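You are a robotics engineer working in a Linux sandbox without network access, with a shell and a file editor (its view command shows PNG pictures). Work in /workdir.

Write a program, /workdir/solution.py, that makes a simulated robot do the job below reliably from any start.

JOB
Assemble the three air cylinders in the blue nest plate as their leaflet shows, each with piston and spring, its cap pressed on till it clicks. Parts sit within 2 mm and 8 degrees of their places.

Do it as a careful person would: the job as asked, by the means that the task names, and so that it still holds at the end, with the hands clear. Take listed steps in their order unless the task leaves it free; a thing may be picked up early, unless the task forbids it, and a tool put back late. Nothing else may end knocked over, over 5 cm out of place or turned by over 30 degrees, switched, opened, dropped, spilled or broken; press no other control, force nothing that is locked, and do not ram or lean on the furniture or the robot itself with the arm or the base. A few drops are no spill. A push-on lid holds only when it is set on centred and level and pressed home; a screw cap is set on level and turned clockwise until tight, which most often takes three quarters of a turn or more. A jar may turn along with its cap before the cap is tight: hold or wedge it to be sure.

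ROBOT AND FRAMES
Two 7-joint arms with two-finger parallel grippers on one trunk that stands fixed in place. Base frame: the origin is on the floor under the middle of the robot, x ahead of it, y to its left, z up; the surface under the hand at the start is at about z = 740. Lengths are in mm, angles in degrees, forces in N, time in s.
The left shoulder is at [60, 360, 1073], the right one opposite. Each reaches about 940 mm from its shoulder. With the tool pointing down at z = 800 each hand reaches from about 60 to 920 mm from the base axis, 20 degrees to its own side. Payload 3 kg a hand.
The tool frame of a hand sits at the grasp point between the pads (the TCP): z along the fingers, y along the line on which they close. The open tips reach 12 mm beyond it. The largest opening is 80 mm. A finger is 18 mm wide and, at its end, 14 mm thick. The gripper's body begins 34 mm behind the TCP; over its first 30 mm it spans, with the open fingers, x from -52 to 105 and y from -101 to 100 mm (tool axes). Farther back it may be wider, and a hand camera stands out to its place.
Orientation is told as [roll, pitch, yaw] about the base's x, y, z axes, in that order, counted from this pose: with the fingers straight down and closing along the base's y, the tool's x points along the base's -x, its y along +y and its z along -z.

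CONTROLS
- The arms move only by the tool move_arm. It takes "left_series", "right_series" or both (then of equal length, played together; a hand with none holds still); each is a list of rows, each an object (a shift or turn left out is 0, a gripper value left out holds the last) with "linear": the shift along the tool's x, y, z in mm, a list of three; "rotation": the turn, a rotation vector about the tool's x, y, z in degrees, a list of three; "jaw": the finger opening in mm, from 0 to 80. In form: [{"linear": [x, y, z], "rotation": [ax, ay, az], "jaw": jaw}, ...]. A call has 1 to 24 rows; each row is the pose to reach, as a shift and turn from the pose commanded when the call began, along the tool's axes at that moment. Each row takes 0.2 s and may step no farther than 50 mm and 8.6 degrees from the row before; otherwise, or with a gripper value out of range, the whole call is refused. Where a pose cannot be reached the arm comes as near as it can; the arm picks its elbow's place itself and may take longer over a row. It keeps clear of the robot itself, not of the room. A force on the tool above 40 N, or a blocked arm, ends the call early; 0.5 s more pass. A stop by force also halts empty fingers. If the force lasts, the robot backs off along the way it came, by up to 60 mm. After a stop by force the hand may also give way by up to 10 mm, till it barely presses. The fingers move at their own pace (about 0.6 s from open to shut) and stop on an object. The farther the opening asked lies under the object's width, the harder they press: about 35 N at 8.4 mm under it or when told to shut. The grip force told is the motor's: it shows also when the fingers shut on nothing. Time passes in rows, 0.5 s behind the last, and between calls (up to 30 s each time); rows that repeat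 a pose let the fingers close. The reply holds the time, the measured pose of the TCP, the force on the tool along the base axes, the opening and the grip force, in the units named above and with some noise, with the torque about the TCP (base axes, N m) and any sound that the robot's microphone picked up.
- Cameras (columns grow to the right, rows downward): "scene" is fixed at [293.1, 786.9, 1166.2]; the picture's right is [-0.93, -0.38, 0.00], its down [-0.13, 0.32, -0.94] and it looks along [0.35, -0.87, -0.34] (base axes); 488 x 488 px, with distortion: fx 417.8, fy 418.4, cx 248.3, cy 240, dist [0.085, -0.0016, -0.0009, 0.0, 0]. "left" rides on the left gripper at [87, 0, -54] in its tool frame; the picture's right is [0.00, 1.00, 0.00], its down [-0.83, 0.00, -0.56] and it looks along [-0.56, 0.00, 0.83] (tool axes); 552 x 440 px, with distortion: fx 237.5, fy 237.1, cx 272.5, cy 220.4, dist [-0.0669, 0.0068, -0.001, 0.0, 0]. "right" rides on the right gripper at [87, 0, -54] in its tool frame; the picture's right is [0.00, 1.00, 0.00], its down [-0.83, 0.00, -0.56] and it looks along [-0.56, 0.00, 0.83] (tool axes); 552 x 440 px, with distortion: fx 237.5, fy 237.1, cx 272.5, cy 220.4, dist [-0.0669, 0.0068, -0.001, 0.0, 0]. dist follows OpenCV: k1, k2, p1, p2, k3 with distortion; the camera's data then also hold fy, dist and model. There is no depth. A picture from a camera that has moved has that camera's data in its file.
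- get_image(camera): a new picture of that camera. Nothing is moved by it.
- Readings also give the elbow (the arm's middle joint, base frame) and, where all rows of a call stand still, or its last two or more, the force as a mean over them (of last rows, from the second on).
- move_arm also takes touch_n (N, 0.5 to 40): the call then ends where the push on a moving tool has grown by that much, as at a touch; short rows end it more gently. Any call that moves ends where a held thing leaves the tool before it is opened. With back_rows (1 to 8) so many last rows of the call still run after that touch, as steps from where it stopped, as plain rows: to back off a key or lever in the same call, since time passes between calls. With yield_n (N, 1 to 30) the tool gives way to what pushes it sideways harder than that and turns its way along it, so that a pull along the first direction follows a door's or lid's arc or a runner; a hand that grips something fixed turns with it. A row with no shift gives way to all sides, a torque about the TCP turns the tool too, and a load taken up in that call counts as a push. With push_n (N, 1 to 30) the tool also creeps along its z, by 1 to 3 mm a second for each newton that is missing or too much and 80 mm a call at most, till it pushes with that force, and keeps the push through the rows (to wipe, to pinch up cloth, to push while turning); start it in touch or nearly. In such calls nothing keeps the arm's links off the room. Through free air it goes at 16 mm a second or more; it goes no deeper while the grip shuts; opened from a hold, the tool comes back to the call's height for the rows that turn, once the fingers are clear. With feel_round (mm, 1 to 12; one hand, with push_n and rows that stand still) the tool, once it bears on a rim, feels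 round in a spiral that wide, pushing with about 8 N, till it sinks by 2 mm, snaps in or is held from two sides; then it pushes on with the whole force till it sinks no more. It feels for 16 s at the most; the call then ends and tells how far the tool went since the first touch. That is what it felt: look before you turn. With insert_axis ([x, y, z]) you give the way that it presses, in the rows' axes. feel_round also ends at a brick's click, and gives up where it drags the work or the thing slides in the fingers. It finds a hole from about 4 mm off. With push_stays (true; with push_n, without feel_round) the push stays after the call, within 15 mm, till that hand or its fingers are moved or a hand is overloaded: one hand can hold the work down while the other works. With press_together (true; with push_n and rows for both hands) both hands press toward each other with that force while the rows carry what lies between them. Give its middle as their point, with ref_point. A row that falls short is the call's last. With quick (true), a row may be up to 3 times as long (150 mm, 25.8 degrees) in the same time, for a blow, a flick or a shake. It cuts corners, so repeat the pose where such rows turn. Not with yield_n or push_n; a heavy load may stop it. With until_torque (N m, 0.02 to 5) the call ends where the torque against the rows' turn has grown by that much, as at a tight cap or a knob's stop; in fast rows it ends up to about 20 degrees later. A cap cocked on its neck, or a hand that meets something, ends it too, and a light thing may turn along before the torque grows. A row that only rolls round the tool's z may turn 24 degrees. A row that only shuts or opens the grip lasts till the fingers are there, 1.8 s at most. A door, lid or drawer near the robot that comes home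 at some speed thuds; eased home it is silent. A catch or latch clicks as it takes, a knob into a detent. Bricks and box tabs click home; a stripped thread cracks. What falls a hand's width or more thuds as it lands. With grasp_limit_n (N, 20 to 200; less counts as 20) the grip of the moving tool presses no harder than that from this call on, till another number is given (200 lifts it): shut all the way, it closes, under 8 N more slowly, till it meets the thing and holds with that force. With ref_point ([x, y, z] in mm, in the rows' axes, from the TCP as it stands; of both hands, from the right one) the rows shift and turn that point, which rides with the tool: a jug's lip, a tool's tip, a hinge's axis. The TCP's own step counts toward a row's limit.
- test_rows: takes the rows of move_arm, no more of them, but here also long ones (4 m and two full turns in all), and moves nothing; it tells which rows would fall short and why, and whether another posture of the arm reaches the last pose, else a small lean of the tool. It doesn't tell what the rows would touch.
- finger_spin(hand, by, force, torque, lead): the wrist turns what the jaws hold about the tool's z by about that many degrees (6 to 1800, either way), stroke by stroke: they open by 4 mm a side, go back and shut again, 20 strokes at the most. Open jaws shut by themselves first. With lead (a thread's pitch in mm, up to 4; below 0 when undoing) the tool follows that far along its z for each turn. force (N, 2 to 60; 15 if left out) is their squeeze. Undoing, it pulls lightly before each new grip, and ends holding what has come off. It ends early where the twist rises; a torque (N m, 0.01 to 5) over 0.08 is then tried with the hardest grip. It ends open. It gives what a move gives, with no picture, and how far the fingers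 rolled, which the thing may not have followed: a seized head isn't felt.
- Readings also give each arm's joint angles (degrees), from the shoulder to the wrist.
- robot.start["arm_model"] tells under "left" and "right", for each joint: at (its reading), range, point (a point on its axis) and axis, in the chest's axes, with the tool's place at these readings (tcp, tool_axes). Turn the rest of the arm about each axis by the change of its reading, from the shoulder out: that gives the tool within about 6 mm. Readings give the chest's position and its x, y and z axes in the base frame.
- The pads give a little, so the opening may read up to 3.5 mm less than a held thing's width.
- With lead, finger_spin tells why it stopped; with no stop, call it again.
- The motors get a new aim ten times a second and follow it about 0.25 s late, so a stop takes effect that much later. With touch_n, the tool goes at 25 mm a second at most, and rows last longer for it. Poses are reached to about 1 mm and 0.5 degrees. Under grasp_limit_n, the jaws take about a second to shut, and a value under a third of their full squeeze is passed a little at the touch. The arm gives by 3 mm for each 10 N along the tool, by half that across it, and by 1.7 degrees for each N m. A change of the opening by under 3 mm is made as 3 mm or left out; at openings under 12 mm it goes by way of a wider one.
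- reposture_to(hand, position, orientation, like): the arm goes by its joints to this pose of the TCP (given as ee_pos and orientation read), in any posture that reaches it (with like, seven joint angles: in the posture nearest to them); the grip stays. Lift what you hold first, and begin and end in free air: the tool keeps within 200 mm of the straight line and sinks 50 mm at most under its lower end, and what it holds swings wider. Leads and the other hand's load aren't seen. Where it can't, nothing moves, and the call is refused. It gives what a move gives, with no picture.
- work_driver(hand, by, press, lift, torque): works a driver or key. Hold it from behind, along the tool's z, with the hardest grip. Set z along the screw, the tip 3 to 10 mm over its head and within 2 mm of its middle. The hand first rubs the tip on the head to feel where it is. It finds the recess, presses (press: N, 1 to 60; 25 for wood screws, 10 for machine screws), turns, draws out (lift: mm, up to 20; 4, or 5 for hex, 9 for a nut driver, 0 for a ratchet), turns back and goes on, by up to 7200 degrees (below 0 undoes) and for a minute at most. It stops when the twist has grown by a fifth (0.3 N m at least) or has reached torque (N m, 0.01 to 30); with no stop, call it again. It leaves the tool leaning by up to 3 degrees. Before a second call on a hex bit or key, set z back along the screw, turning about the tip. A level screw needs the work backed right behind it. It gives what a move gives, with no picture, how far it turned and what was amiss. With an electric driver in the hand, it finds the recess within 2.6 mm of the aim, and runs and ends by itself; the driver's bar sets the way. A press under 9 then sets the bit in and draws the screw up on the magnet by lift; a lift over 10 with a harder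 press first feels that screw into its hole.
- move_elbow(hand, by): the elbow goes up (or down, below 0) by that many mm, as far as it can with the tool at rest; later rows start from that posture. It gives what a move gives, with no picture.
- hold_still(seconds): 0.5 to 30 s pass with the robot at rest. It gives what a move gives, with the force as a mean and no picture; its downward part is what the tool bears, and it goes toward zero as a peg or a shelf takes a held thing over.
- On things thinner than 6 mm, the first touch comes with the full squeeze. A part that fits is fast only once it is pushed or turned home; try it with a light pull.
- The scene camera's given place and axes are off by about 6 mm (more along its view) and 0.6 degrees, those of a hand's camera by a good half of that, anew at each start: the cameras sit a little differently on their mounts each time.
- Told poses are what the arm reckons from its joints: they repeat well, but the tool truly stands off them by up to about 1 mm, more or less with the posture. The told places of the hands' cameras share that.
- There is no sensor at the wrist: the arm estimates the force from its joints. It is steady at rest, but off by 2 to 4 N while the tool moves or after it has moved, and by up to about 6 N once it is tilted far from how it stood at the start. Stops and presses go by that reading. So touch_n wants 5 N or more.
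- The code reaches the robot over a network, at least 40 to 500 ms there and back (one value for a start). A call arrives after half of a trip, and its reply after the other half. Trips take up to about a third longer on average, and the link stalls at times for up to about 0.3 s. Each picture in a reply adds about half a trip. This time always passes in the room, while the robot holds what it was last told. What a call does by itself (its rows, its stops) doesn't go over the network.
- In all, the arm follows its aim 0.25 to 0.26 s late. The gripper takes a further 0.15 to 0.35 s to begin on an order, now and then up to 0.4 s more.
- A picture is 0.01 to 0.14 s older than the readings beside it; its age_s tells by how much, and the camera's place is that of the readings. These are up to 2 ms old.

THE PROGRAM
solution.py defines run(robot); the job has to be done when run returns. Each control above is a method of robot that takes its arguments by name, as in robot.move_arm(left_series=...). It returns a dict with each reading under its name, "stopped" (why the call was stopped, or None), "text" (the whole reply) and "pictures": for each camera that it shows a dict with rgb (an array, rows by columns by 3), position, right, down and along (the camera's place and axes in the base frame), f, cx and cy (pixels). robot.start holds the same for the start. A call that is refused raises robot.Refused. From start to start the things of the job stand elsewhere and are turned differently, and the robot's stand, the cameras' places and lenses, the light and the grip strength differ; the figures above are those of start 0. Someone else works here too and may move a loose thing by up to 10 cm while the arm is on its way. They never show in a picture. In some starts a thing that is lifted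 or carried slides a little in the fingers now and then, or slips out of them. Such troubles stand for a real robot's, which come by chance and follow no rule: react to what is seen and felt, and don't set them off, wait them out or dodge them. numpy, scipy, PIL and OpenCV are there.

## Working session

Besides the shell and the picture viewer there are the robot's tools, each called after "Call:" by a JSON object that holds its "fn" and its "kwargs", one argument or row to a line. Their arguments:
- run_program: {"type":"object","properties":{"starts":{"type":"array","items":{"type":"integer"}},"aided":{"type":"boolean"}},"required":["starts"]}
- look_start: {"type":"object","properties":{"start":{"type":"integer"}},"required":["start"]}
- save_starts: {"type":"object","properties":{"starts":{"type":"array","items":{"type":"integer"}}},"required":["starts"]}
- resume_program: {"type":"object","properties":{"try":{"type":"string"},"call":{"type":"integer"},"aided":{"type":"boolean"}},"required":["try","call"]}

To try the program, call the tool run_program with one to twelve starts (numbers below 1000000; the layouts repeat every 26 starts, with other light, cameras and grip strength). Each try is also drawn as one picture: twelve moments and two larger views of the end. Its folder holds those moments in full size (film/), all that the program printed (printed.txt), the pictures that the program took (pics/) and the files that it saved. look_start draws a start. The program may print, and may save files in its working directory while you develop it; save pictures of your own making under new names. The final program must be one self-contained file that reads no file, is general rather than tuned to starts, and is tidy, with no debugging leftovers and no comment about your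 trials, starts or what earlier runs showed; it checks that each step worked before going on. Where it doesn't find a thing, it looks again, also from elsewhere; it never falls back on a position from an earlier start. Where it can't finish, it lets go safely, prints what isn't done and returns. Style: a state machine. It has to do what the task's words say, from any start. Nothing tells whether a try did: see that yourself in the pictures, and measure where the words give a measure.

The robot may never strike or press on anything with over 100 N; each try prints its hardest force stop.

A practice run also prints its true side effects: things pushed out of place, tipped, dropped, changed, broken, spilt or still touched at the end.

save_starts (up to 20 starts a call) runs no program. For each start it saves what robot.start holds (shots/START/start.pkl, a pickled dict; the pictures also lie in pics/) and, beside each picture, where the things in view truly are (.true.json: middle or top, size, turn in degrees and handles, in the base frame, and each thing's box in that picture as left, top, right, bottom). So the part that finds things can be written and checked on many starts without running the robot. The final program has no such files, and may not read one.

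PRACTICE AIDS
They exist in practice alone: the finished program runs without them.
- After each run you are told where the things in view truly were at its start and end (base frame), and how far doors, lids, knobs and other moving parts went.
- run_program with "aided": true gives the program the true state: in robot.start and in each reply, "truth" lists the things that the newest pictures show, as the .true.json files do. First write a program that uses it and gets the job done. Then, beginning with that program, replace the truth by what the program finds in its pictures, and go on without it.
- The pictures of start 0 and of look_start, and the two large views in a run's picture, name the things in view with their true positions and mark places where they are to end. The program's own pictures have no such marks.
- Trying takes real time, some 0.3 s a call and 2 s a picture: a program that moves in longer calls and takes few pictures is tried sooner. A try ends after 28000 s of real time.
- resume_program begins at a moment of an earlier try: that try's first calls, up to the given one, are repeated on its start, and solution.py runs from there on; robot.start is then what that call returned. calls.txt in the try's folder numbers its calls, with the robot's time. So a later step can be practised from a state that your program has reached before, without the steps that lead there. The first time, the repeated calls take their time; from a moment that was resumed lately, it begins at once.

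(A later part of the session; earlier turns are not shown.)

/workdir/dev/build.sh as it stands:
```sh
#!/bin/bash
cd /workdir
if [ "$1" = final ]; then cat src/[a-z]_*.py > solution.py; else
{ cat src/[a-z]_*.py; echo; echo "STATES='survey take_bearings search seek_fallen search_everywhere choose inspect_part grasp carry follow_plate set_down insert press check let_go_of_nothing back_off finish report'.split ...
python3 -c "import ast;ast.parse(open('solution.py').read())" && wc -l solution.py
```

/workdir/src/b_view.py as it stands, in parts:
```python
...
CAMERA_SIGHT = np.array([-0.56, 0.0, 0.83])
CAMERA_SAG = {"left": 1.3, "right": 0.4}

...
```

Call:
{"fn": "resume_program", "kwargs": {
  "try": "029_start74",
  "call": 483,
  "aided": true
}}

```text
start 74: the program ran to its end; ended at 918 s after 97 calls; force stops 0; side effects: none; picture: runs/032_start74/film.png
truly, at the start (base frame, mm): blue nest plate middle [589.0, 26.0, 749.0], turned 88.0 degrees; red cylinder housing middle [696.0, 261.0, 752.0], turned 112.0 degrees; white piston middle [432.0, 4.0, 759.0], turned -42.0 degrees; return spring middle [626.0, -241.0, 746.0], turned 24.0 degrees; silver cylinder housing middle [680.0, 96.0, 752.0], turned -35.0 degrees; white piston middle [412.0, -272.0, 759.0], turned 32.0 degrees; return spring middle [515.0, -122.0, 746.0], turned 34.0 degrees; black cylinder housing middle [551.0, 174.0, 752.0], turned -12.0 degrees; small brass piston middle [479.0, 77.0, 759.0], turned 10.0 degrees; return spring middle [566.0, -175.0, 746.0], turned -145.0 degrees; blue end cap middle [490.0, -46.0, 746.0], turned 150.0 degrees; blue end cap middle [663.0, 185.0, 746.0], turned 62.0 degrees; blue end cap middle [696.0, -153.0, 746.0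], turned 101.0 degrees; pressure gauge middle [713.0, 355.0, 764.0], turned -90.0 degrees; solenoid coil middle [592.0, 356.0, 754.0], turned -85.0 degrees; yellow coil cap middle [648.0, 355.0, 747.0], turned 90.0 degrees
truly, at the end (base frame, mm): blue nest plate middle [589.0, 26.0, 749.0], turned 88.0 degrees; red cylinder housing middle [581.0, -35.0, 762.0], turned 83.0 degrees; white piston middle [581.0, -35.0, 772.0], turned -56.0 degrees; silver cylinder housing middle [584.0, 27.0, 762.0], turned -55.0 degrees; white piston middle [584.0, 27.0, 772.0], turned 52.0 degrees; black cylinder housing middle [587.0, 88.0, 762.0], turned -30.0 degrees; small brass piston middle [587.0, 88.0, 772.0], turned 0.0 degrees; blue end cap middle [581.0, -35.0, 777.0], turned 112.0 degrees; blue end cap middle [587.0, 88.0, 777.0], turned 170.0 degrees; blue end cap middle [584.0, 27.0, 777.0], turned 128.0 degrees; solenoid coil middle [592.0, 356.0, 754.0], turned -85.0 degrees; air cylinder leaflet middle [903.0, 21.0, 873.0], turned -87.0 degrees; yellow coil cap middle [648.0, 355.0, 747.0], turned 90.0 degrees; pressure gauge middle [713.0, 355.0, 764.0], turned -90.0 degrees; solenoid coil middle [592.0, 414.0, 754.0], turned -102.0 degrees; brass thumb nut middle [528.0, 415.0, 747.0], turned 90.0 degrees
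                                                       
                                                                                                                                                                                                                                                                                                                                                                                                                
                                                                                                                                                                                                                                                                                                                                                                                                                
                                                                                                                                                                                                                                                                                                                                                                                                                
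                                                                                                                                                                                                                                                                                                                                                                                                                
                                                                                                                                                                                                                                                                                                                                                                                                                
                                                                                                                                                                                                                                                                                                                                                                                                                
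[12] report left t=918   done 12 None
```

```bash
cd /workdir; cut -c1-200 runs/032_start74/printed.txt | grep -v "plate#\|^ *$" | head -70
```

```text
[11] choose left t=757  
[11] inspect_part left t=757  cap [682.1  82.8]
    locate#0 ['cap'] [682.7  82.8 740. ] d [ 0.6 -0. ] score 0.98 slant 16
Cap of the black cylinder: looking for the part.
[11] search left t=760  
    parts spring(498,19)0.41 spring(497,-32)0.39 spring(543,565)0.40 spring(642,565)0.35 lost {'cap': 1}
[11] seek_fallen left t=772  
    fallen#9 cap [683.   82.8 745.8] tilt 180 bear -162 score 0.84 true [([683.0, 83.0, 746.0], 180, 144.0)]
    fallen#13 cap [683.   82.6 745.8] tilt 180 bear 140 score 0.83 true [([683.0, 83.0, 746.0], 180, 144.0)]
[11] grasp left t=810 yaw -94 lean 30 
[11] set_down left t=835  
    put_down [425. 150.] yaw -120 lean -52 tilt 98
      call [425.  149.7 739.4] F [0.4, -2.2, -0.8] w 38.9 6 stopped in row 10 (left hand): TOUCH 
[11] seek_fallen left t=851  
[11] choose left t=851  
[11] inspect_part left t=851  cap [425.  149.7]
    locate#15 ['cap'] [418.5 142.8 740. ] d [-6.5 -6.9] score 0.13 slant 15
Cap of the black cylinder: looking for the part.
[11] search left t=855  
    parts cap(411,128)0.96 spring(494,17)0.34 spring(497,-32)0.39 spring(543,565)0.40 spring(642,565)0.35 lost {}
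[11] seek_fallen left t=866  
[11] choose left t=866  
[11] inspect_part left t=866  cap [411.  128.7]
    locate#21 ['cap'] [411.2 128.8 740. ] d [0.2 0.1] score 0.97 slant 16
[11] grasp left t=872 yaw -33 lean 0 
    locate#22 ['cap'] [411.1 128.9 740. ] d [-0.1  0.1] score 0.92 slant 49
[11] carry left t=886  
    locate#23 ['housing'] [587.1  87.5 750. ] d [-0.2 -0.3] score 0.89 slant 14
[11] insert left t=889 yaw -47 lean 0 
      call [  0.3  -0.4 798.6] F [1.2, -1.6, -2.1] w 38.4 6  
      call [  0.1  -0.2 796.5] F [1.1, -2.2, -1.0] w 38.4 6  
      call [  0.2  -0.2 794.4] F [1.1, -1.6, -0.1] w 38.4 6  
      call [  0.2   0.  793.1] F [0.7, -1.4, 0.1] w 38.4 6  
      call [  0.2   0.4 782.1] F [-0.6, 0.4, -1.3] w 38.4 6  
      call [  0.1   0.3 780.8] F [-1.4, 0.2, -1.3] w 38.4 6  
      call [  0.1   0.3 778.5] F [-1.2, 0.7, -0.5] w 38.4 6  
      call [ -0.2  -0.5 777. ] F [-1.1, 1.0, -0.5] w 38.4 6  
      call [  0.4  -0.4 773. ] F [-1.5, 0.2, 0.5] w 38.4 6 stopped in row 6 (left hand): TOUCH 
[11] press left t=905  
      call [  0.9  -0.2 772.9] F [-2.3, -0.2, 1.1] w 38.4 18 stopped in row 10 (left hand): TOUCH 
      call [  0.7   0.3 771.5] F [-1.4, -1.6, 0.2] w 38.4 24 stopped in row 13 (left hand): TOUCH ['heard: snap']
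[11] check left t=915  
    locate#24 ['cap'] [586.7  87.6 771.5] d [-0.3 -0.1] score 0.88 slant 15
[12] choose left t=916  
[12] finish left t=916  
[12] report left t=918  
All three cylinders are assembled.
[12] report left t=918   done 12 None
```

```bash
cd /workdir && dev/build.sh final && awk 'length>120{print FILENAME": "FNR}' solution.py; python3 -m pyflakes solution.py 2>&1 | head; grep -n -i "trial\|start [0-9]\|debug\|TODO\|pickle\|open(\|truth" solution.py; sed -n 40,400p src/b_view.py; cat src/c_plate.py
```

```text
1912 solution.py
python3.13: No module named pyflakes
662:            inside = np.all(spot[:2] > low) and np.all(spot[:2] < high) and is_open(spot)
1204:    def is_open(self, point):
    @property
    def tcp(self):
        return self.picture["position"] - self.axes @ self.mount.place + self.mount.value[6] * UP

    @property
    def eye(self):
        return self.tcp + self.axes @ (self.mount.place + self.mount.value[:3])

    def project(self, points):
        q = (points - self.eye) @ (self.told_axes @ turn(self.mount.value[3:6]))
        depth = np.maximum(q[..., 2], 1.0)
        x, y = np.clip(q[..., 0] / depth, -2, 2), np.clip(q[..., 1] / depth, -2, 2)
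        pic = self.picture
        k1, k2, p1, p2, k3 = pic.get("dist", np.zeros(5))
        r2 = x * x + y * y
        gain = 1 + r2 * (k1 + r2 * (k2 + r2 * k3))
        u = pic["f"] * (x * gain + 2 * p1 * x * y + p2 * (r2 + 2 * x * x)) + pic["cx"]
        v = pic.get("fy", pic["f"]) * (y * gain + p1 * (r2 + 2 * y * y) + 2 * p2 * x * y) + pic["cy"]
        return np.stack([u, v], -1)

    def clear_of_hand(self):
        """The mask of the pixels that neither the fingers nor the palm hide."""
        mask = np.zeros(self.rgb.shape[:2], np.uint8)
        mask[3:-3, 3:-3] = 1
        for side in (-1, 1):
            corners = [(x, side * (self.opening / 2 + y), z) for x in (-11, 12)
                       for y, z in ((-1.5, 14), (17, 14), (-1.5, -12), (32, -34), (5, -34))]
            uv = self.project(self.tcp + np.array(corners) @ self.axes.T)
            cv2.fillConvexPoly(mask, cv2.convexHull(np.round(uv).astype(np.int32)), 0)
        palm = self.project(self.tcp + self.axes @ [30.0, 0.0, -32.0])
        mask[int(palm[1]) - 20:] = 0
        return mask

    def hide(self, points, margin):
        """Takes the outline of a body with these corners out of the mask."""
        hull = cv2.convexHull(np.round(self.project(points)).astype(np.int32))
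        cv2.fillConvexPoly(self.clear, hull, 0)
        cv2.polylines(self.clear, [hull], True, 0, 2 * margin)

    def sees(self, uv):
        rows, columns = self.clear.shape
        u = np.clip(np.round(uv[..., 0]).astype(int), 0, columns - 1)
        v = np.clip(np.round(uv[..., 1]).astype(int), 0, rows - 1)
        return self.clear[v, u] > 0

    def sees_around(self, point, radius):
        return self.sees(self.project(point + radius * np.array([direction(a) for a in range(0, 360, 90)]))).all()

    def slant(self, point):
        """The angle between the plumb line and the line of sight to a point."""
        return np.degrees(np.arctan2(flat_distance(self.eye, point), self.eye[2] - point[2]))

    def colour(self, points):
        """The typical colour of those of the points that are in view."""
        uv = self.project(points)
        colours = sample(self.rgb, uv)[self.sees(uv)]
        return np.median(colours, 0) + 1.0 if len(colours) else np.ones(3)


def sample(image, uv, how=cv2.INTER_LINEAR):
    """Reads an image at an array of pixel places of any shape."""
    grid = uv.astype(np.float32).reshape(-1, uv.shape[-2], 2)
    out = cv2.remap(image, grid, None, how, borderMode=cv2.BORDER_REPLICATE)
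    return out.reshape(uv.shape[:-1] + image.shape[2:])


def level_grid(low, high, z, step):
    """Points of a level plane; x grows along the columns and y along the rows."""
    x, y = np.meshgrid(np.arange(low[0], high[0], step), np.arange(low[1], high[1], step))
    return np.stack([x, y, np.full_like(x, z)], -1)


def from_above(views, grid, convert=lambda image: image):
    """Puts pictures together on a level plane, each where it looks down most steeply.

    `convert` is applied to each of them first; it takes and gives an image with channels.
    """
    total, weights = 0.0, 1e-9
    for view in views:
        uv = view.project(grid)
        steepness = (view.eye[2] - grid[0, 0, 2]) / np.linalg.norm(grid - view.eye, axis=-1)
        weight = (view.sees(uv) * steepness ** 16)[..., None]
        total, weights = total + convert(sample(view.smooth, uv)) * weight, weights + weight
    return (total / weights).astype(np.float32)


def stand_out(image):
    """From 0 where an image of the table looks like its surroundings to 1 where something stands out."""
    ground = cv2.medianBlur(image.astype(np.uint8), 31)
    return np.clip((np.abs(np.log((image + 25) / (ground + 25.0))).max(2, keepdims=True) - 0.08) / 0.2, 0, 1)


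def lies_flat(views, grid):
    """Where on a surface the pictures show the same fine pattern from different sides, as they do of print."""
    pictures = []
    for view in views:
        uv = view.project(grid)
        light = np.log(sample(view.smooth, uv).mean(-1) + 25)
        detail = cv2.GaussianBlur(light, (0, 0), 0.5) - cv2.GaussianBlur(light, (0, 0), 2)
        pictures.append((detail, view.sees(uv), unit(view.eye - grid)))
    likeness = np.zeros(grid.shape[:2])
    for (a, a_sees, a_sight), (b, b_sees, b_sight) in combinations(pictures, 2):
        likeness += (4 * a * b - a * a - b * b) * a_sees * b_sees * (np.sum(a_sight * b_sight, -1) < 0.97)
    return cv2.blur(likeness, (9, 9)) > 1e-6


def peaks(score, least):
    return (score > least) & (score >= cv2.dilate(score, np.ones((9, 9), np.uint8)))


def edge_field(image, faint):
    gx, gy = (cv2.Sobel(image, cv2.CV_32F, dx, 1 - dx, scale=1 / 8) for dx in (1, 0))
    xx, xy, yy = ((a * b).sum(2) for a, b in ((gx, gx), (gx, gy), (gy, gy)))
    return np.dstack([xx - yy, 2 * xy]) / (xx + yy + faint ** 2)[..., None]


def edge_pixels(view, points, tangents):
    """Projects model edges; gives their pixels and their normals in the picture."""
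    uv = view.project(points)
    along = unit(view.project(points + 0.3 * tangents) - uv)
    return uv, np.stack([-along[..., 1], along[..., 0]], -1)


def find_edges(view, points, tangents, reach):
    """Seeks the picture's edge within `reach` pixels of each model point.

    Gives the pixels found, the normals, and weights from 0 (no edge there) to 1.
    """
    uv, normal = edge_pixels(view, points, tangents)
    along = np.stack([normal[:, 1], -normal[:, 0]], -1)
    steps = np.arange(-reach - 2.0, reach + 2.01, 0.5)
    line = uv[:, None] + steps[None, :, None] * normal[:, None]
    profile = np.mean([sample(view.smooth, line + k * along[:, None], cv2.INTER_CUBIC) for k in (-1, 0, 1)], 0)
    slope = np.linalg.norm(profile[:, 3:] - profile[:, :-3], axis=2)
    place = (steps[3:] + steps[:-3]) / 2
    crests = (slope[:, 1:-1] >= slope[:, :-2]) & (slope[:, 1:-1] > slope[:, 2:])
    best = 1 + np.argmax(crests * slope[:, 1:-1] * np.exp(-0.5 * (place[1:-1] / reach) ** 2), 1)
    row = np.arange(len(uv))
    before, top, after = slope[row, best - 1], slope[row, best], slope[row, best + 1]
    shift = place[best] + 0.25 * np.clip((after - before) / np.maximum(2 * top - before - after, 1e-6), -1, 1)
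    contrast = top / (profile.mean((1, 2)) + 25.0)
    weight = contrast ** 2 / (contrast ** 2 + 0.08 ** 2) * crests.any(1) * view.sees(uv)
    return uv + shift[:, None] * normal, normal, weight


def fit_edges(views, model, start, spread, reaches):
    """Fits parameters so that a model's edges lie on those of the pictures.

    `model(parameters, k)` gives the edge points and tangents for the k-th view; `spread` tells how
    far each parameter may be off at the start. Gives the parameters and, for each view, the share
    of the visible model edges that the picture bears out.
    """
    start, spread = np.array(start, float), np.array(spread, float)
    value = start.copy()

    def gaps(x):
        return np.concatenate([view.project(model(x, k)[0]) for k, view in enumerate(views)]) - pixels

    for reach in reaches:
        found = [find_edges(view, *model(value, k), reach) for k, view in enumerate(views)]
        pixels, normals, weights = (np.concatenate(column) for column in zip(*found))
        gap = np.sum(gaps(value) * normals, 1)
        slopes = np.stack([np.sum(gaps(value + d) * normals, 1) - gap for d in 0.01 * np.eye(len(value))], 1) / 0.01
        step = np.zeros(len(value))
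        for scale in np.geomspace(reach, max(0.35, reach / 4), 6):
            trust = 4 * weights / (1 + ((gap + slopes @ step) / scale) ** 2) ** 2
            step = -np.linalg.solve(slopes.T * trust @ slopes + np.diag(spread ** -2),
                                    slopes.T @ (trust * gap) + (value - start) / spread ** 2)
        value = value + step
    borne = np.split(weights * (np.abs(np.sum(gaps(value) * normals, 1)) < 0.9), len(views))
    return value, np.array([b.sum() / max(view.sees(f[0]).sum(), 0.3 * len(b))
                            for view, b, f in zip(views, borne, found)])


# ---------------------------------------------------------------- the nest plate

PLATE_HALF = np.array([96.0, 38.0])
PLATE_TOP = TABLE + 18.0
HOUSING_SEAT = PLATE_TOP - 8.0
POCKET_RADIUS = 20.4
POCKETS = {"red": (-62.0, 5.0), "silver": (0.0, 5.0), "black": (62.0, 5.0)}
LABEL = (-93.4, -36.15, 93.4, -19.9)
RED_MARK = (-89.0, -32.9, -77.7, -23.2)
BLACK_MARK = (35.1, -32.8, 46.5, -23.3)


def box_edges(x0, y0, x1, y1, step):
    corners = np.array([(x0, y0, 0), (x1, y0, 0), (x1, y1, 0), (x0, y1, 0)], float)
    rows = []
    for a, b in zip(corners, np.roll(corners, -1, 0)):
        length = np.linalg.norm(b - a)
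        way = (b - a) / length
        rows += [np.r_[a + s * way, way] for s in np.linspace(2, length - 2, max(4, int(length / step)))]
    return np.array(rows)


def ring_edges(centre, radius, angles):
    out = np.stack([np.cos(np.radians(angles)), np.sin(np.radians(angles)), 0.0 * angles], -1)
    return np.hstack([centre + radius * out, np.cross(UP, out)])


@dataclass
class Plate:
    """The plate's pose: the middle of its top face, and the bearing from the red to the black pocket."""
    centre: np.ndarray
    yaw: float

    def pocket(self, colour):
        return self.centre + turn(self.yaw * UP) @ np.r_[POCKETS[colour], 0.0]

    def local(self, points):
        return (points - self.centre) @ turn(self.yaw * UP)

    def gap(self, points):
        """How far points lie outside the plate, seen from above."""
        return np.linalg.norm(np.maximum(np.abs(self.local(points)[..., :2]) - PLATE_HALF, 0), axis=-1)

    @property
    def body(self):
        return self.centre + level_grid(-PLATE_HALF, PLATE_HALF + 1, 0.0, 4.0).reshape(-1, 3) @ turn(self.yaw * UP).T

    def edges(self, local):
        axes = turn(self.yaw * UP)
        return self.centre + local[:, :3] @ axes.T, local[:, 3:] @ axes.T

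    def right_way_round(self, view):
        """Whether a picture shows the label's red or black mark, and each that it shows in its colour."""
        marks = {colour: self.edges(box_edges(*np.add(box, (3, 3, -3, -3)), 1))[0]
                 for colour, box in (("red", RED_MARK), ("black", BLACK_MARK))}
        shown = [colour_fits(colour, view.colour(mark)) for colour, mark in marks.items()
                 if view.sees(view.project(mark)).all()]
        return bool(shown) and all(shown)


def plate_edges(empty):
    """The edges of the plate's top face in its own frame, with the rims of the empty pockets."""
    edges = [box_edges(*LABEL, 4), box_edges(*RED_MARK, 3), box_edges(*BLACK_MARK, 3)]
    edges += [ring_edges(np.r_[POCKETS[c], 0.0], POCKET_RADIUS, np.arange(0.0, 360, 9)) for c in empty]
    return np.vstack(edges)


def label_pattern(yaw, step):
    """How the plate's label and the blue around it look from above, and the mask of both."""
    grid = level_grid((-106, -106), (106.1, 106.1), 0.0, step) @ turn(yaw * UP)

    def inside(x0, y0, x1, y1):
        return (grid[..., 0] > x0) & (grid[..., 0] < x1) & (grid[..., 1] > y0) & (grid[..., 1] < y1)

    pattern = np.empty(grid.shape, np.float32)
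    pattern[:] = (65, 90, 115)
    pattern[inside(*LABEL)] = (220, 215, 205)
    for x0, x1 in ((-74, -47), (-13, 24), (49, 87)):
        pattern[inside(x0, -32, x1, -24)] = (140, 137, 130)
    pattern[inside(*RED_MARK)] = (210, 60, 45)
    pattern[inside(*BLACK_MARK)] = (45, 45, 45)
    return cv2.GaussianBlur(pattern, (0, 0), 0.8), inside(-96, -39, 96, -13).astype(np.float32)


def match_label(views, low, high):
    """The plate within a rectangle of the table whose label fits some pictures best, and its score."""
    step = 3.0
    grid = level_grid(np.array(low) - 106, np.array(high) + 106, PLATE_TOP, step)
    mosaic = cv2.GaussianBlur(from_above(views, grid), (0, 0), 0.5)
    red = cv2.dilate(colour_fits("red", mosaic + 1).astype(np.float32), np.ones((3, 3), np.uint8))
    mosaic += np.random.default_rng(0).normal(0, 4, grid.shape).astype(np.float32)
    mark = at_height(np.reshape(RED_MARK, (2, 2)).mean(0), 0.0)
    matches = []
    for yaw in np.arange(-180.0, 180.0, 3.0):
        pattern, mask = label_pattern(yaw, step)
        score = np.nan_to_num(cv2.matchTemplate(mosaic, pattern, cv2.TM_CCOEFF_NORMED, mask=mask))
        left, top, _ = np.round((turn(yaw * UP) @ mark + 106) / step).astype(int)
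        score += 0.25 * red[top:top + score.shape[0], left:left + score.shape[1]]
        _, best, _, (column, row) = cv2.minMaxLoc(score)
        matches.append((Plate(grid[row, column] + [106, 106, 0], yaw), best))
    return max(matches, key=lambda match: match[1])


def seek_plate(views, low, high):
    """Finds the plate within a rectangle, in the pictures of each camera by themselves; None if it isn't there."""
    matches = [match_label([view for view in views if view.mount is mount], low, high)
               for mount in {view.mount for view in views}]
    plate, score = max(matches, key=lambda match: match[1])
    return plate if score > 0.55 else None


def fit_plate(view, guess, empty, reaches=(6, 3, 1.5)):
    """Refines the plate's pose in one picture; also gives how well the picture bears it out."""
    local = plate_edges(empty)
    value, support = fit_edges([view], lambda x, _: Plate(x[:3], x[3]).edges(local),
                               np.r_[guess.centre, guess.yaw], np.array([10, 10, 1.0, 10]), reaches)
    return Plate(value[:3], value[3]), support[0]


def calibrate(views, guess, empty):
    """Fits a camera's mount to pictures of the plate from several sides; gives the plate and the support.

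    Each picture may be a little off by itself, as the arm's reckoning is.
    """
    mount, local = views[0].mount, plate_edges(empty)

    def model(x, k):
        mount.value = x[:7]
        own = x[10 + 4 * k:14 + 4 * k]
        return Plate(at_height(x[7:9], PLATE_TOP) + own[:3], x[9] + own[3]).edges(local)

    value = np.r_[np.zeros(7), guess.centre[:2], guess.yaw, np.zeros(4 * len(views))]
    spread = np.r_[4, 4, 4, 0.4, 0.4, 0.4, 1, 10, 10, 10, np.tile([0.25, 0.25, 0.25, 0.15], len(views))]
    value, support = fit_edges(views, model, value, spread, (12, 12, 8, 5, 3, 2, 1.5))
    mount.value = value[:7]
    steady = np.abs(value[10:]).max() < 1.5
    return Plate(at_height(value[7:9], PLATE_TOP), value[9]), support * steady
```

```bash
cd /workdir && sed -i 's|^CAMERA_SAG = {"left": 1.3, "right": 0.4}$|CAMERA_SAG = {"left": 1.3, "right": 0.4}    # how far its told place lies ahead of CAMERA_PLACE as a rule|' src/b_view.py && dev/build.sh final && awk 'length>120{print FILENAME": "FNR}' solution.py; grep -n "CAMERA_SAG" solution.py; cp solution.py dev/final_v2.py; md5sum solution.py
```

```text
1912 solution.py
54:CAMERA_SAG = {"left": 1.3, "right": 0.4}    # how far its told place lies ahead of CAMERA_PLACE as a rule
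64:        forward = (told - CAMERA_PLACE) @ CAMERA_SIGHT - CAMERA_SAG[side]
cc6d224a7a575f6eda9c4bcbc7927be2  solution.py
```

Call:
{"fn": "run_program", "kwargs": {
  "starts": [86,87,88,89,90,91,92,93,94,95,96,97],
  "aided": false
}}

```text
start 86: the program ran to its end; ended at 708 s after 400 calls; force stops 0; side effects: none; picture: runs/033_start86/film.png
truly, at the start (base frame, mm): blue nest plate middle [498.0, 93.0, 749.0], turned 105.0 degrees; red cylinder housing middle [664.0, 268.0, 752.0], turned -67.0 degrees; white piston middle [594.0, 54.0, 759.0], turned 60.0 degrees; return spring middle [591.0, 116.0, 746.0], turned -168.0 degrees; silver cylinder housing middle [562.0, 284.0, 752.0], turned 99.0 degrees; white piston middle [546.0, -77.0, 759.0], turned -54.0 degrees; return spring middle [671.0, 51.0, 746.0], turned -88.0 degrees; black cylinder housing middle [619.0, 174.0, 752.0], turned -7.0 degrees; small brass piston middle [631.0, -56.0, 759.0], turned -110.0 degrees; return spring middle [738.0, 146.0, 746.0], turned -87.0 degrees; blue end cap middle [749.0, 254.0, 746.0], turned -175.0 degrees; blue end cap middle [768.0, 339.0, 746.0], turned -102.0 degrees; blue end cap middle [404.0, 302.0, 746.0], turned -87.0 degrees; solenoid coil middle [592.0, 455.0, 754.0], turned -85.0 degrees; brass thumb nut middle [528.0, 515.0, 747.0], turned 90.0 degrees; solenoid coil middle [592.0, 514.0, 754.0], turned -102.0 degrees
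truly, at the end (base frame, mm): blue nest plate middle [498.0, 93.0, 749.0], turned 105.0 degrees; red cylinder housing middle [509.0, 32.0, 762.0], turned -96.0 degrees; white piston middle [509.0, 32.0, 772.0], turned 53.0 degrees; silver cylinder housing middle [493.0, 91.0, 762.0], turned 73.0 degrees; white piston middle [492.0, 91.0, 772.0], turned -45.0 degrees; black cylinder housing middle [476.0, 152.0, 762.0], turned -16.0 degrees; small brass piston middle [476.0, 152.0, 772.0], turned -101.0 degrees; blue end cap middle [493.0, 91.0, 777.0], turned 162.0 degrees; blue end cap middle [476.0, 152.0, 777.0], turned -130.0 degrees; blue end cap middle [509.0, 32.0, 777.0], turned -113.0 degrees; solenoid coil middle [592.0, 455.0, 754.0], turned -85.0 degrees; yellow coil cap middle [648.0, 455.0, 747.0], turned 90.0 degrees; brass thumb nut middle [528.0, 515.0, 747.0], turned 90.0 degrees
All three cylinders are assembled.

start 87: the program ran to its end; ended at 764 s after 419 calls; force stops 0; side effects: none; picture: runs/033_start87/film.png
truly, at the start (base frame, mm): blue nest plate middle [568.0, 78.0, 749.0], turned 175.0 degrees; red cylinder housing middle [621.0, 164.0, 752.0], turned -103.0 degrees; white piston middle [752.0, 146.0, 759.0], turned 98.0 degrees; return spring middle [771.0, 234.0, 746.0], turned -115.0 degrees; silver cylinder housing middle [707.0, 359.0, 752.0], turned 176.0 degrees; white piston middle [584.0, -113.0, 759.0], turned -47.0 degrees; return spring middle [718.0, -61.0, 746.0], turned 78.0 degrees; black cylinder housing middle [837.0, 257.0, 752.0], turned 44.0 degrees; small brass piston middle [836.0, -121.0, 759.0], turned -15.0 degrees; return spring middle [695.0, -95.0, 746.0], turned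 -124.0 degrees; blue end cap middle [783.0, 338.0, 746.0], turned -147.0 degrees; blue end cap middle [818.0, 2.0, 746.0], turned 61.0 degrees; blue end cap middle [763.0, 92.0, 746.0], turned 24.0 degrees; solenoid coil middle [692.0, 456.0, 754.0], turned -85.0 degrees; brass thumb nut middle [628.0, 515.0, 747.0], turned 90.0 degrees; yellow coil cap middle [748.0, 455.0, 747.0], turned 90.0 degrees
truly, at the end (base frame, mm): blue nest plate middle [568.0, 78.0, 749.0], turned 175.0 degrees; red cylinder housing middle [629.0, 68.0, 762.0], turned -120.0 degrees; white piston middle [567.0, 73.0, 772.0], turned 80.0 degrees; silver cylinder housing middle [567.0, 73.0, 762.0], turned 146.0 degrees; white piston middle [629.0, 68.0, 772.0], turned -65.0 degrees; black cylinder housing middle [506.0, 79.0, 762.0], turned 20.0 degrees; small brass piston middle [506.0, 79.0, 772.0], turned 12.0 degrees; blue end cap middle [629.0, 68.0, 777.0], turned -92.0 degrees; blue end cap middle [506.0, 79.0, 777.0], turned 105.0 degrees; blue end cap middle [567.0, 73.0, 777.0], turned 16.0 degrees; solenoid coil middle [692.0, 456.0, 754.0], turned -85.0 degrees
All three cylinders are assembled.

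start 88: the program ran to its end; ended at 716 s after 454 calls; force stops 0; side effects: none; picture: runs/033_start88/film.png
truly, at the start (base frame, mm): blue nest plate middle [564.0, 110.0, 749.0], turned -79.0 degrees; red cylinder housing middle [691.0, 33.0, 752.0], turned 24.0 degrees; white piston middle [469.0, 83.0, 759.0], turned 43.0 degrees; return spring middle [631.0, 276.0, 746.0], turned 4.0 degrees; silver cylinder housing middle [598.0, 396.0, 752.0], turned -143.0 degrees; white piston middle [711.0, -76.0, 759.0], turned -28.0 degrees; return spring middle [441.0, -145.0, 746.0], turned -156.0 degrees; black cylinder housing middle [750.0, 153.0, 752.0], turned 23.0 degrees; small brass piston middle [612.0, -101.0, 759.0], turned 104.0 degrees; return spring middle [638.0, -13.0, 746.0], turned 89.0 degrees; blue end cap middle [413.0, 168.0, 746.0], turned -113.0 degrees; blue end cap middle [529.0, 271.0, 746.0], turned -46.0 degrees; blue end cap middle [401.0, -38.0, 746.0], turned 74.0 degrees; solenoid coil middle [592.0, 455.0, 754.0], turned -85.0 degrees; brass thumb nut middle [528.0, 515.0, 747.0], turned 90.0 degrees; yellow coil cap middle [648.0, 455.0, 747.0], turned 90.0 degrees
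truly, at the end (base frame, mm): blue nest plate middle [564.0, 110.0, 749.0], turned -79.0 degrees; red cylinder housing middle [557.0, 172.0, 762.0], turned 31.0 degrees; white piston middle [556.0, 172.0, 772.0], turned 56.0 degrees; silver cylinder housing middle [569.0, 111.0, 762.0], turned 150.0 degrees; white piston middle [569.0, 111.0, 772.0], turned -20.0 degrees; black cylinder housing middle [581.0, 50.0, 762.0], turned 10.0 degrees; small brass piston middle [581.0, 50.0, 772.0], turned 110.0 degrees; blue end cap middle [569.0, 111.0, 777.0], turned -121.0 degrees; blue end cap middle [581.0, 50.0, 777.0], turned -55.0 degrees; blue end cap middle [557.0, 172.0, 777.0], turned 69.0 degrees; solenoid coil middle [592.0, 455.0, 754.0], turned -85.0 degrees; yellow coil cap middle [648.0, 455.0, 747.0], turned 90.0 degrees; air cylinder leaflet middle [904.0, 49.0, 873.0], turned -88.0 degrees; brass thumb nut middle [528.0, 515.0, 747.0], turned 90.0 degrees
Piston of the red cylinder: it has slid in the fingers.
Spring of the silver cylinder: looking for the part.
All three cylinders are assembled.

start 89: the program ran to its end; ended at 768 s after 459 calls; force stops 0; side effects: none; picture: runs/033_start89/film.png
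truly, at the start (base frame, mm): blue nest plate middle [579.0, 98.0, 749.0], turned 96.0 degrees; red cylinder housing middle [654.0, 363.0, 752.0], turned -104.0 degrees; white piston middle [441.0, 82.0, 759.0], turned 138.0 degrees; return spring middle [695.0, -134.0, 746.0], turned -76.0 degrees; silver cylinder housing middle [467.0, 201.0, 752.0], turned -148.0 degrees; white piston middle [772.0, -151.0, 759.0], turned -54.0 degrees; return spring middle [675.0, -31.0, 746.0], turned 87.0 degrees; black cylinder housing middle [490.0, 365.0, 752.0], turned 55.0 degrees; small brass piston middle [484.0, 75.0, 759.0], turned -45.0 degrees; return spring middle [673.0, 65.0, 746.0], turned 129.0 degrees; blue end cap middle [714.0, 144.0, 746.0], turned -148.0 degrees; blue end cap middle [569.0, 275.0, 746.0], turned -75.0 degrees; blue end cap middle [582.0, -134.0, 746.0], turned -115.0 degrees; pressure gauge middle [713.0, 455.0, 764.0], turned -90.0 degrees; solenoid coil middle [592.0, 456.0, 754.0], turned -85.0 degrees; yellow coil cap middle [648.0, 455.0, 747.0], turned 90.0 degrees
truly, at the end (base frame, mm): blue nest plate middle [579.0, 98.0, 749.0], turned 96.0 degrees; red cylinder housing middle [581.0, 35.0, 762.0], turned -136.0 degrees; white piston middle [581.0, 35.0, 772.0], turned 142.0 degrees; silver cylinder housing middle [574.0, 97.0, 762.0], turned -178.0 degrees; white piston middle [574.0, 98.0, 772.0], turned -29.0 degrees; black cylinder housing middle [567.0, 159.0, 762.0], turned 23.0 degrees; small brass piston middle [567.0, 159.0, 772.0], turned -64.0 degrees; blue end cap middle [574.0, 97.0, 777.0], turned -168.0 degrees; blue end cap middle [581.0, 35.0, 777.0], turned -107.0 degrees; blue end cap middle [567.0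, 159.0, 777.0], turned -115.0 degrees; air cylinder leaflet middle [908.0, 106.0, 873.0], turned -90.0 degrees; solenoid coil middle [592.0, 456.0, 754.0], turned -85.0 degrees; yellow coil cap middle [648.0, 455.0, 747.0], turned 90.0 degrees; pressure gauge middle [713.0, 455.0, 764.0], turned -90.0 degrees; brass thumb nut middle [528.0, 515.0, 747.0], turned 90.0 degrees; solenoid coil middle [592.0, 514.0, 754.0], turned -102.0 degrees
Housing of the silver cylinder: looking for the part.
Cap of the red cylinder: it has slid in the fingers.
All three cylinders are assembled.

start 90: the program ran to its end; ended at 1247 s after 666 calls; force stops 0; side effects: none; picture: runs/033_start90/film.png
truly, at the start (base frame, mm): blue nest plate middle [547.0, 74.0, 749.0], turned 89.0 degrees; red cylinder housing middle [441.0, 236.0, 752.0], turned -74.0 degrees; white piston middle [663.0, 27.0, 759.0], turned 123.0 degrees; return spring middle [433.0, 114.0, 746.0], turned 126.0 degrees; silver cylinder housing middle [618.0, 423.0, 752.0], turned 85.0 degrees; white piston middle [633.0, 182.0, 759.0], turned -162.0 degrees; return spring middle [518.0, 224.0, 746.0], turned 100.0 degrees; black cylinder housing middle [619.0, 252.0, 752.0], turned 57.0 degrees; small brass piston middle [451.0, 54.0, 759.0], turned -102.0 degrees; return spring middle [588.0, -53.0, 746.0], turned -169.0 degrees; blue end cap middle [519.0, 291.0, 746.0], turned 148.0 degrees; blue end cap middle [653.0, -46.0, 746.0], turned 93.0 degrees; blue end cap middle [505.0, -150.0, 746.0], turned -42.0 degrees; solenoid coil middle [592.0, 506.0, 754.0], turned -85.0 degrees; pressure gauge middle [713.0, 505.0, 764.0], turned -90.0 degrees; yellow coil cap middle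 [648.0, 505.0, 747.0], turned 90.0 degrees
truly, at the end (base frame, mm): blue nest plate middle [547.0, 74.0, 749.0], turned 89.0 degrees; red cylinder housing middle [541.0, 12.0, 762.0], turned -81.0 degrees; white piston middle [542.0, 74.0, 772.0], turned 122.0 degrees; silver cylinder housing middle [542.0, 74.0, 762.0], turned 38.0 degrees; white piston middle [540.0, 11.0, 772.0], turned -78.0 degrees; black cylinder housing middle [543.0, 137.0, 762.0], turned 23.0 degrees; small brass piston middle [543.0, 137.0, 772.0], turned -103.0 degrees; blue end cap middle [541.0, 12.0, 777.0], turned 111.0 degrees; blue end cap middle [543.0, 137.0, 777.0], turned 82.0 degrees; blue end cap middle [542.0, 74.0, 777.0], turned -35.0 degrees; air cylinder leaflet middle [851.0, 72.0, 873.0], turned -94.0 degrees
Piston of the red cylinder: it has slipped out of the fingers.
Piston of the red cylinder: looking for the part.
Piston of the red cylinder: looking for the part.
Piston of the red cylinder: it has slipped out of the fingers.
Piston of the red cylinder: looking for the part.
Piston of the red cylinder: looking for the part.
Cap of the silver cylinder: it has slid in the fingers.
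Cap of the silver cylinder: it has slipped out of the fingers.
Cap of the silver cylinder: looking for the part.
All three cylinders are assembled.

start 91: the program ran to its end; ended at 874 s after 552 calls; force stops 0; side effects: none; picture: runs/033_start91/film.png
truly, at the start (base frame, mm): blue nest plate middle [678.0, 90.0, 749.0], turned -90.0 degrees; red cylinder housing middle [729.0, 235.0, 752.0], turned 50.0 degrees; white piston middle [820.0, 67.0, 759.0], turned -81.0 degrees; return spring middle [574.0, 107.0, 746.0], turned -152.0 degrees; silver cylinder housing middle [572.0, 44.0, 752.0], turned 36.0 degrees; white piston middle [830.0, -104.0, 759.0], turned 45.0 degrees; return spring middle [606.0, 204.0, 746.0], turned -9.0 degrees; black cylinder housing middle [648.0, 372.0, 752.0], turned -133.0 degrees; small brass piston middle [542.0, -38.0, 759.0], turned -175.0 degrees; return spring middle [772.0, 329.0, 746.0], turned -8.0 degrees; blue end cap middle [828.0, 2.0, 746.0], turned -164.0 degrees; blue end cap middle [658.0, -89.0, 746.0], turned -85.0 degrees; blue end cap middle [544.0, 184.0, 746.0], turned -13.0 degrees; brass thumb nut middle [628.0, 515.0, 747.0], turned 90.0 degrees; solenoid coil middle [692.0, 455.0, 754.0], turned -85.0 degrees; brass thumb nut middle [628.0, 575.0, 747.0], turned 90.0 degrees
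truly, at the end (base frame, mm): blue nest plate middle [678.0, 90.0, 749.0], turned -90.0 degrees; red cylinder housing middle [683.0, 153.0, 762.0], turned 22.0 degrees; white piston middle [683.0, 90.0, 772.0], turned -83.0 degrees; silver cylinder housing middle [683.0, 90.0, 762.0], turned 61.0 degrees; white piston middle [683.0, 153.0, 772.0], turned 66.0 degrees; black cylinder housing middle [683.0, 28.0, 762.0], turned 177.0 degrees; small brass piston middle [683.0, 28.0, 772.0], turned -177.0 degrees; return spring middle [683.0, 28.0, 765.0], turned -34.0 degrees; blue end cap middle [683.0, 28.0, 777.0], turned -151.0 degrees; blue end cap middle [683.0, 90.0, 777.0], turned -91.0 degrees; blue end cap middle [683.0, 153.0, 777.0], turned -41.0 degrees; brass thumb nut middle [628.0, 575.0, 747.0], turned 90.0 degrees; brass thumb nut middle [628.0, 515.0, 747.0], turned 90.0 degrees; air cylinder leaflet middle [995.0, 182.0, 873.0], turned -93.0 degrees; solenoid coil middle [692.0, 576.0, 754.0], turned -82.0 degrees; solenoid coil middle [692.0, 514.0, 754.0], turned -102.0 degrees
Piston of the red cylinder: looking for the part.
All three cylinders are assembled.

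start 92: the program ran to its end; ended at 716 s after 417 calls; force stops 0; side effects: none; picture: runs/033_start92/film.png
truly, at the start (base frame, mm): blue nest plate middle [543.0, -15.0, 749.0], turned -83.0 degrees; red cylinder housing middle [634.0, 187.0, 752.0], turned 160.0 degrees; white piston middle [808.0, -193.0, 759.0], turned -152.0 degrees; return spring middle [532.0, -187.0, 746.0], turned -117.0 degrees; silver cylinder housing middle [633.0, 54.0, 752.0], turned -110.0 degrees; white piston middle [700.0, 48.0, 759.0], turned -112.0 degrees; return spring middle [726.0, -379.0, 746.0], turned -133.0 degrees; black cylinder housing middle [797.0, 121.0, 752.0], turned 6.0 degrees; small brass piston middle [773.0, -233.0, 759.0], turned -41.0 degrees; return spring middle [846.0, -180.0, 746.0], turned -113.0 degrees; blue end cap middle [710.0, -38.0, 746.0], turned -169.0 degrees; blue end cap middle [647.0, -106.0, 746.0], turned 73.0 degrees; blue end cap middle [775.0, 41.0, 746.0], turned -94.0 degrees; solenoid coil middle [692.0, 356.0, 754.0], turned -85.0 degrees; brass thumb nut middle [628.0, 415.0, 747.0], turned 90.0 degrees; yellow coil cap middle [748.0, 355.0, 747.0], turned 90.0 degrees
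truly, at the end (base frame, mm): blue nest plate middle [543.0, -15.0, 749.0], turned -83.0 degrees; red cylinder housing middle [542.0, 47.0, 762.0], turned 143.0 degrees; silver cylinder housing middle [548.0, -15.0, 762.0], turned -119.0 degrees; black cylinder housing middle [555.0, -77.0, 762.0], turned -18.0 degrees; small brass piston middle [556.0, -77.0, 772.0], turned -20.0 degrees; blue end cap middle [548.0, -15.0, 777.0], turned -141.0 degrees; blue end cap middle [542.0, 47.0, 777.0], turned 99.0 degrees; blue end cap middle [555.0, -77.0, 777.0], turned -113.0 degrees; solenoid coil middle [692.0, 356.0, 754.0], turned -85.0 degrees
All three cylinders are assembled.

start 93: the program ran to its end; ended at 697 s after 438 calls; force stops 0; side effects: none; picture: runs/033_start93/film.png
truly, at the start (base frame, mm): blue nest plate middle [692.0, 178.0, 749.0], turned -92.0 degrees; red cylinder housing middle [778.0, 354.0, 752.0], turned -72.0 degrees; white piston middle [839.0, -1.0, 759.0], turned -19.0 degrees; return spring middle [739.0, -44.0, 746.0], turned -76.0 degrees; silver cylinder housing middle [709.0, 323.0, 752.0], turned -54.0 degrees; white piston middle [527.0, -62.0, 759.0], turned -63.0 degrees; return spring middle [760.0, 76.0, 746.0], turned -130.0 degrees; black cylinder housing middle [513.0, 168.0, 752.0], turned 21.0 degrees; small brass piston middle [777.0, -144.0, 759.0], turned -30.0 degrees; return spring middle [588.0, 179.0, 746.0], turned 36.0 degrees; blue end cap middle [624.0, 377.0, 746.0], turned 168.0 degrees; blue end cap middle [595.0, 284.0, 746.0], turned -86.0 degrees; blue end cap middle [559.0, 26.0, 746.0], turned -72.0 degrees; solenoid coil middle [692.0, 506.0, 754.0], turned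 -85.0 degrees; brass thumb nut middle [628.0, 565.0, 747.0], turned 90.0 degrees; solenoid coil middle [692.0, 564.0, 754.0], turned -102.0 degrees
truly, at the end (base frame, mm): blue nest plate middle [692.0, 178.0, 749.0], turned -92.0 degrees; red cylinder housing middle [699.0, 240.0, 762.0], turned -82.0 degrees; white piston middle [697.0, 177.0, 772.0], turned -4.0 degrees; silver cylinder housing middle [697.0, 177.0, 762.0], turned -57.0 degrees; white piston middle [699.0, 240.0, 772.0], turned -31.0 degrees; black cylinder housing middle [694.0, 116.0, 762.0], turned -7.0 degrees; small brass piston middle [694.0, 116.0, 772.0], turned -9.0 degrees; blue end cap middle [697.0, 177.0, 777.0], turned 170.0 degrees; blue end cap middle [699.0, 240.0, 777.0], turned -95.0 degrees; blue end cap middle [694.0, 116.0, 777.0], turned -60.0 degrees; air cylinder leaflet middle [990.0, 164.0, 873.0], turned -96.0 degrees; solenoid coil middle [692.0, 506.0, 754.0], turned -85.0 degrees; yellow coil cap middle [748.0, 505.0, 747.0], turned 90.0 degrees; brass thumb nut middle [628.0, 565.0, 747.0], turned 90.0 degrees
All three cylinders are assembled.

start 94: the simulator could not run this start; take another

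start 95: the program ran to its end; ended at 913 s after 485 calls; force stops 0; side effects: none; picture: runs/033_start95/film.png
truly, at the start (base frame, mm): blue nest plate middle [422.0, 174.0, 749.0], turned -107.0 degrees; red cylinder housing middle [588.0, 255.0, 752.0], turned 70.0 degrees; white piston middle [622.0, -61.0, 759.0], turned -163.0 degrees; return spring middle [705.0, -18.0, 746.0], turned 20.0 degrees; silver cylinder housing middle [362.0, 324.0, 752.0], turned -156.0 degrees; white piston middle [664.0, 140.0, 759.0], turned -108.0 degrees; return spring middle [750.0, 47.0, 746.0], turned 124.0 degrees; black cylinder housing middle [650.0, 361.0, 752.0], turned -79.0 degrees; small brass piston middle [496.0, -29.0, 759.0], turned 160.0 degrees; return spring middle [625.0, -184.0, 746.0], turned -31.0 degrees; blue end cap middle [746.0, 400.0, 746.0], turned -37.0 degrees; blue end cap middle [549.0, 389.0, 746.0], turned 73.0 degrees; blue end cap middle [729.0, 125.0, 746.0], turned -116.0 degrees; solenoid coil middle [592.0, 506.0, 754.0], turned -85.0 degrees; yellow coil cap middle [648.0, 505.0, 747.0], turned 90.0 degrees; pressure gauge middle [713.0, 505.0, 764.0], turned -90.0 degrees
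truly, at the end (base frame, mm): blue nest plate middle [374.0, 193.0, 749.0], turned -107.0 degrees; red cylinder housing middle [397.0, 251.0, 762.0], turned 63.0 degrees; white piston middle [379.0, 191.0, 772.0], turned -158.0 degrees; silver cylinder housing middle [379.0, 191.0, 762.0], turned -177.0 degrees; white piston middle [397.0, 251.0, 772.0], turned -107.0 degrees; black cylinder housing middle [361.0, 132.0, 762.0], turned -136.0 degrees; small brass piston middle [361.0, 132.0, 772.0], turned 163.0 degrees; blue end cap middle [379.0, 191.0, 777.0], turned -117.0 degrees; blue end cap middle [397.0, 251.0, 777.0], turned -71.0 degrees; blue end cap middle [361.0, 132.0, 777.0], turned -154.0 degrees; solenoid coil middle [592.0, 506.0, 754.0], turned -85.0 degrees; brass thumb nut middle [528.0, 565.0, 747.0], turned 90.0 degrees
Spring of the red cylinder: it has slipped out of the fingers.
Spring of the red cylinder: looking for the part.
Spring of the red cylinder: looking for the part.
Cap of the silver cylinder: it has slipped out of the fingers.
Cap of the silver cylinder: looking for the part.
All three cylinders are assembled.

start 96: the simulator could not run this start; take another

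start 97: the simulator could not run this start; take another
```

```bash
cd /workdir && cat dev/sheet.py; python3 dev/sheet.py runs/033_start8[6-9] runs/033_start9[0-3] runs/033_start95
```

```text
import sys,glob,json,cv2,numpy as np
rows=[]
for run in sys.argv[1:]:
    fs=sorted(glob.glob(run+'/pics/*.json'),key=lambda f:int(f.split('/')[-1].split('_')[0]))
    fs=[f for f in fs if 'scene' not in f and '.true' not in f]
    if not fs: continue
    def z(f):
        d=json.load(open(f)); return d.get('position',d.get('pos'))[2]
    ch=[f for f in fs if 871.5<z(f)<877.5]
    tiles=[cv2.imread(f[:-4]+'png')[20:210,180:370] for f in ch[-7:]]
    tiles=[np.zeros((190,190,3),np.uint8)]*(7-len(tiles))+tiles
    tiles.append(cv2.resize(cv2.imread(fs[-1][:-4]+'png')[:300],(350,190),interpolation=cv2.INTER_AREA))
    row=np.hstack(tiles); cv2.putText(row,run.split('_')[-1]+' %d/%d'%(len(ch),len(fs)),(3,14),0,0.5,(0,255,255),1); rows.append(row)
cv2.imwrite('/tmp/s.png',np.vstack(rows))
```

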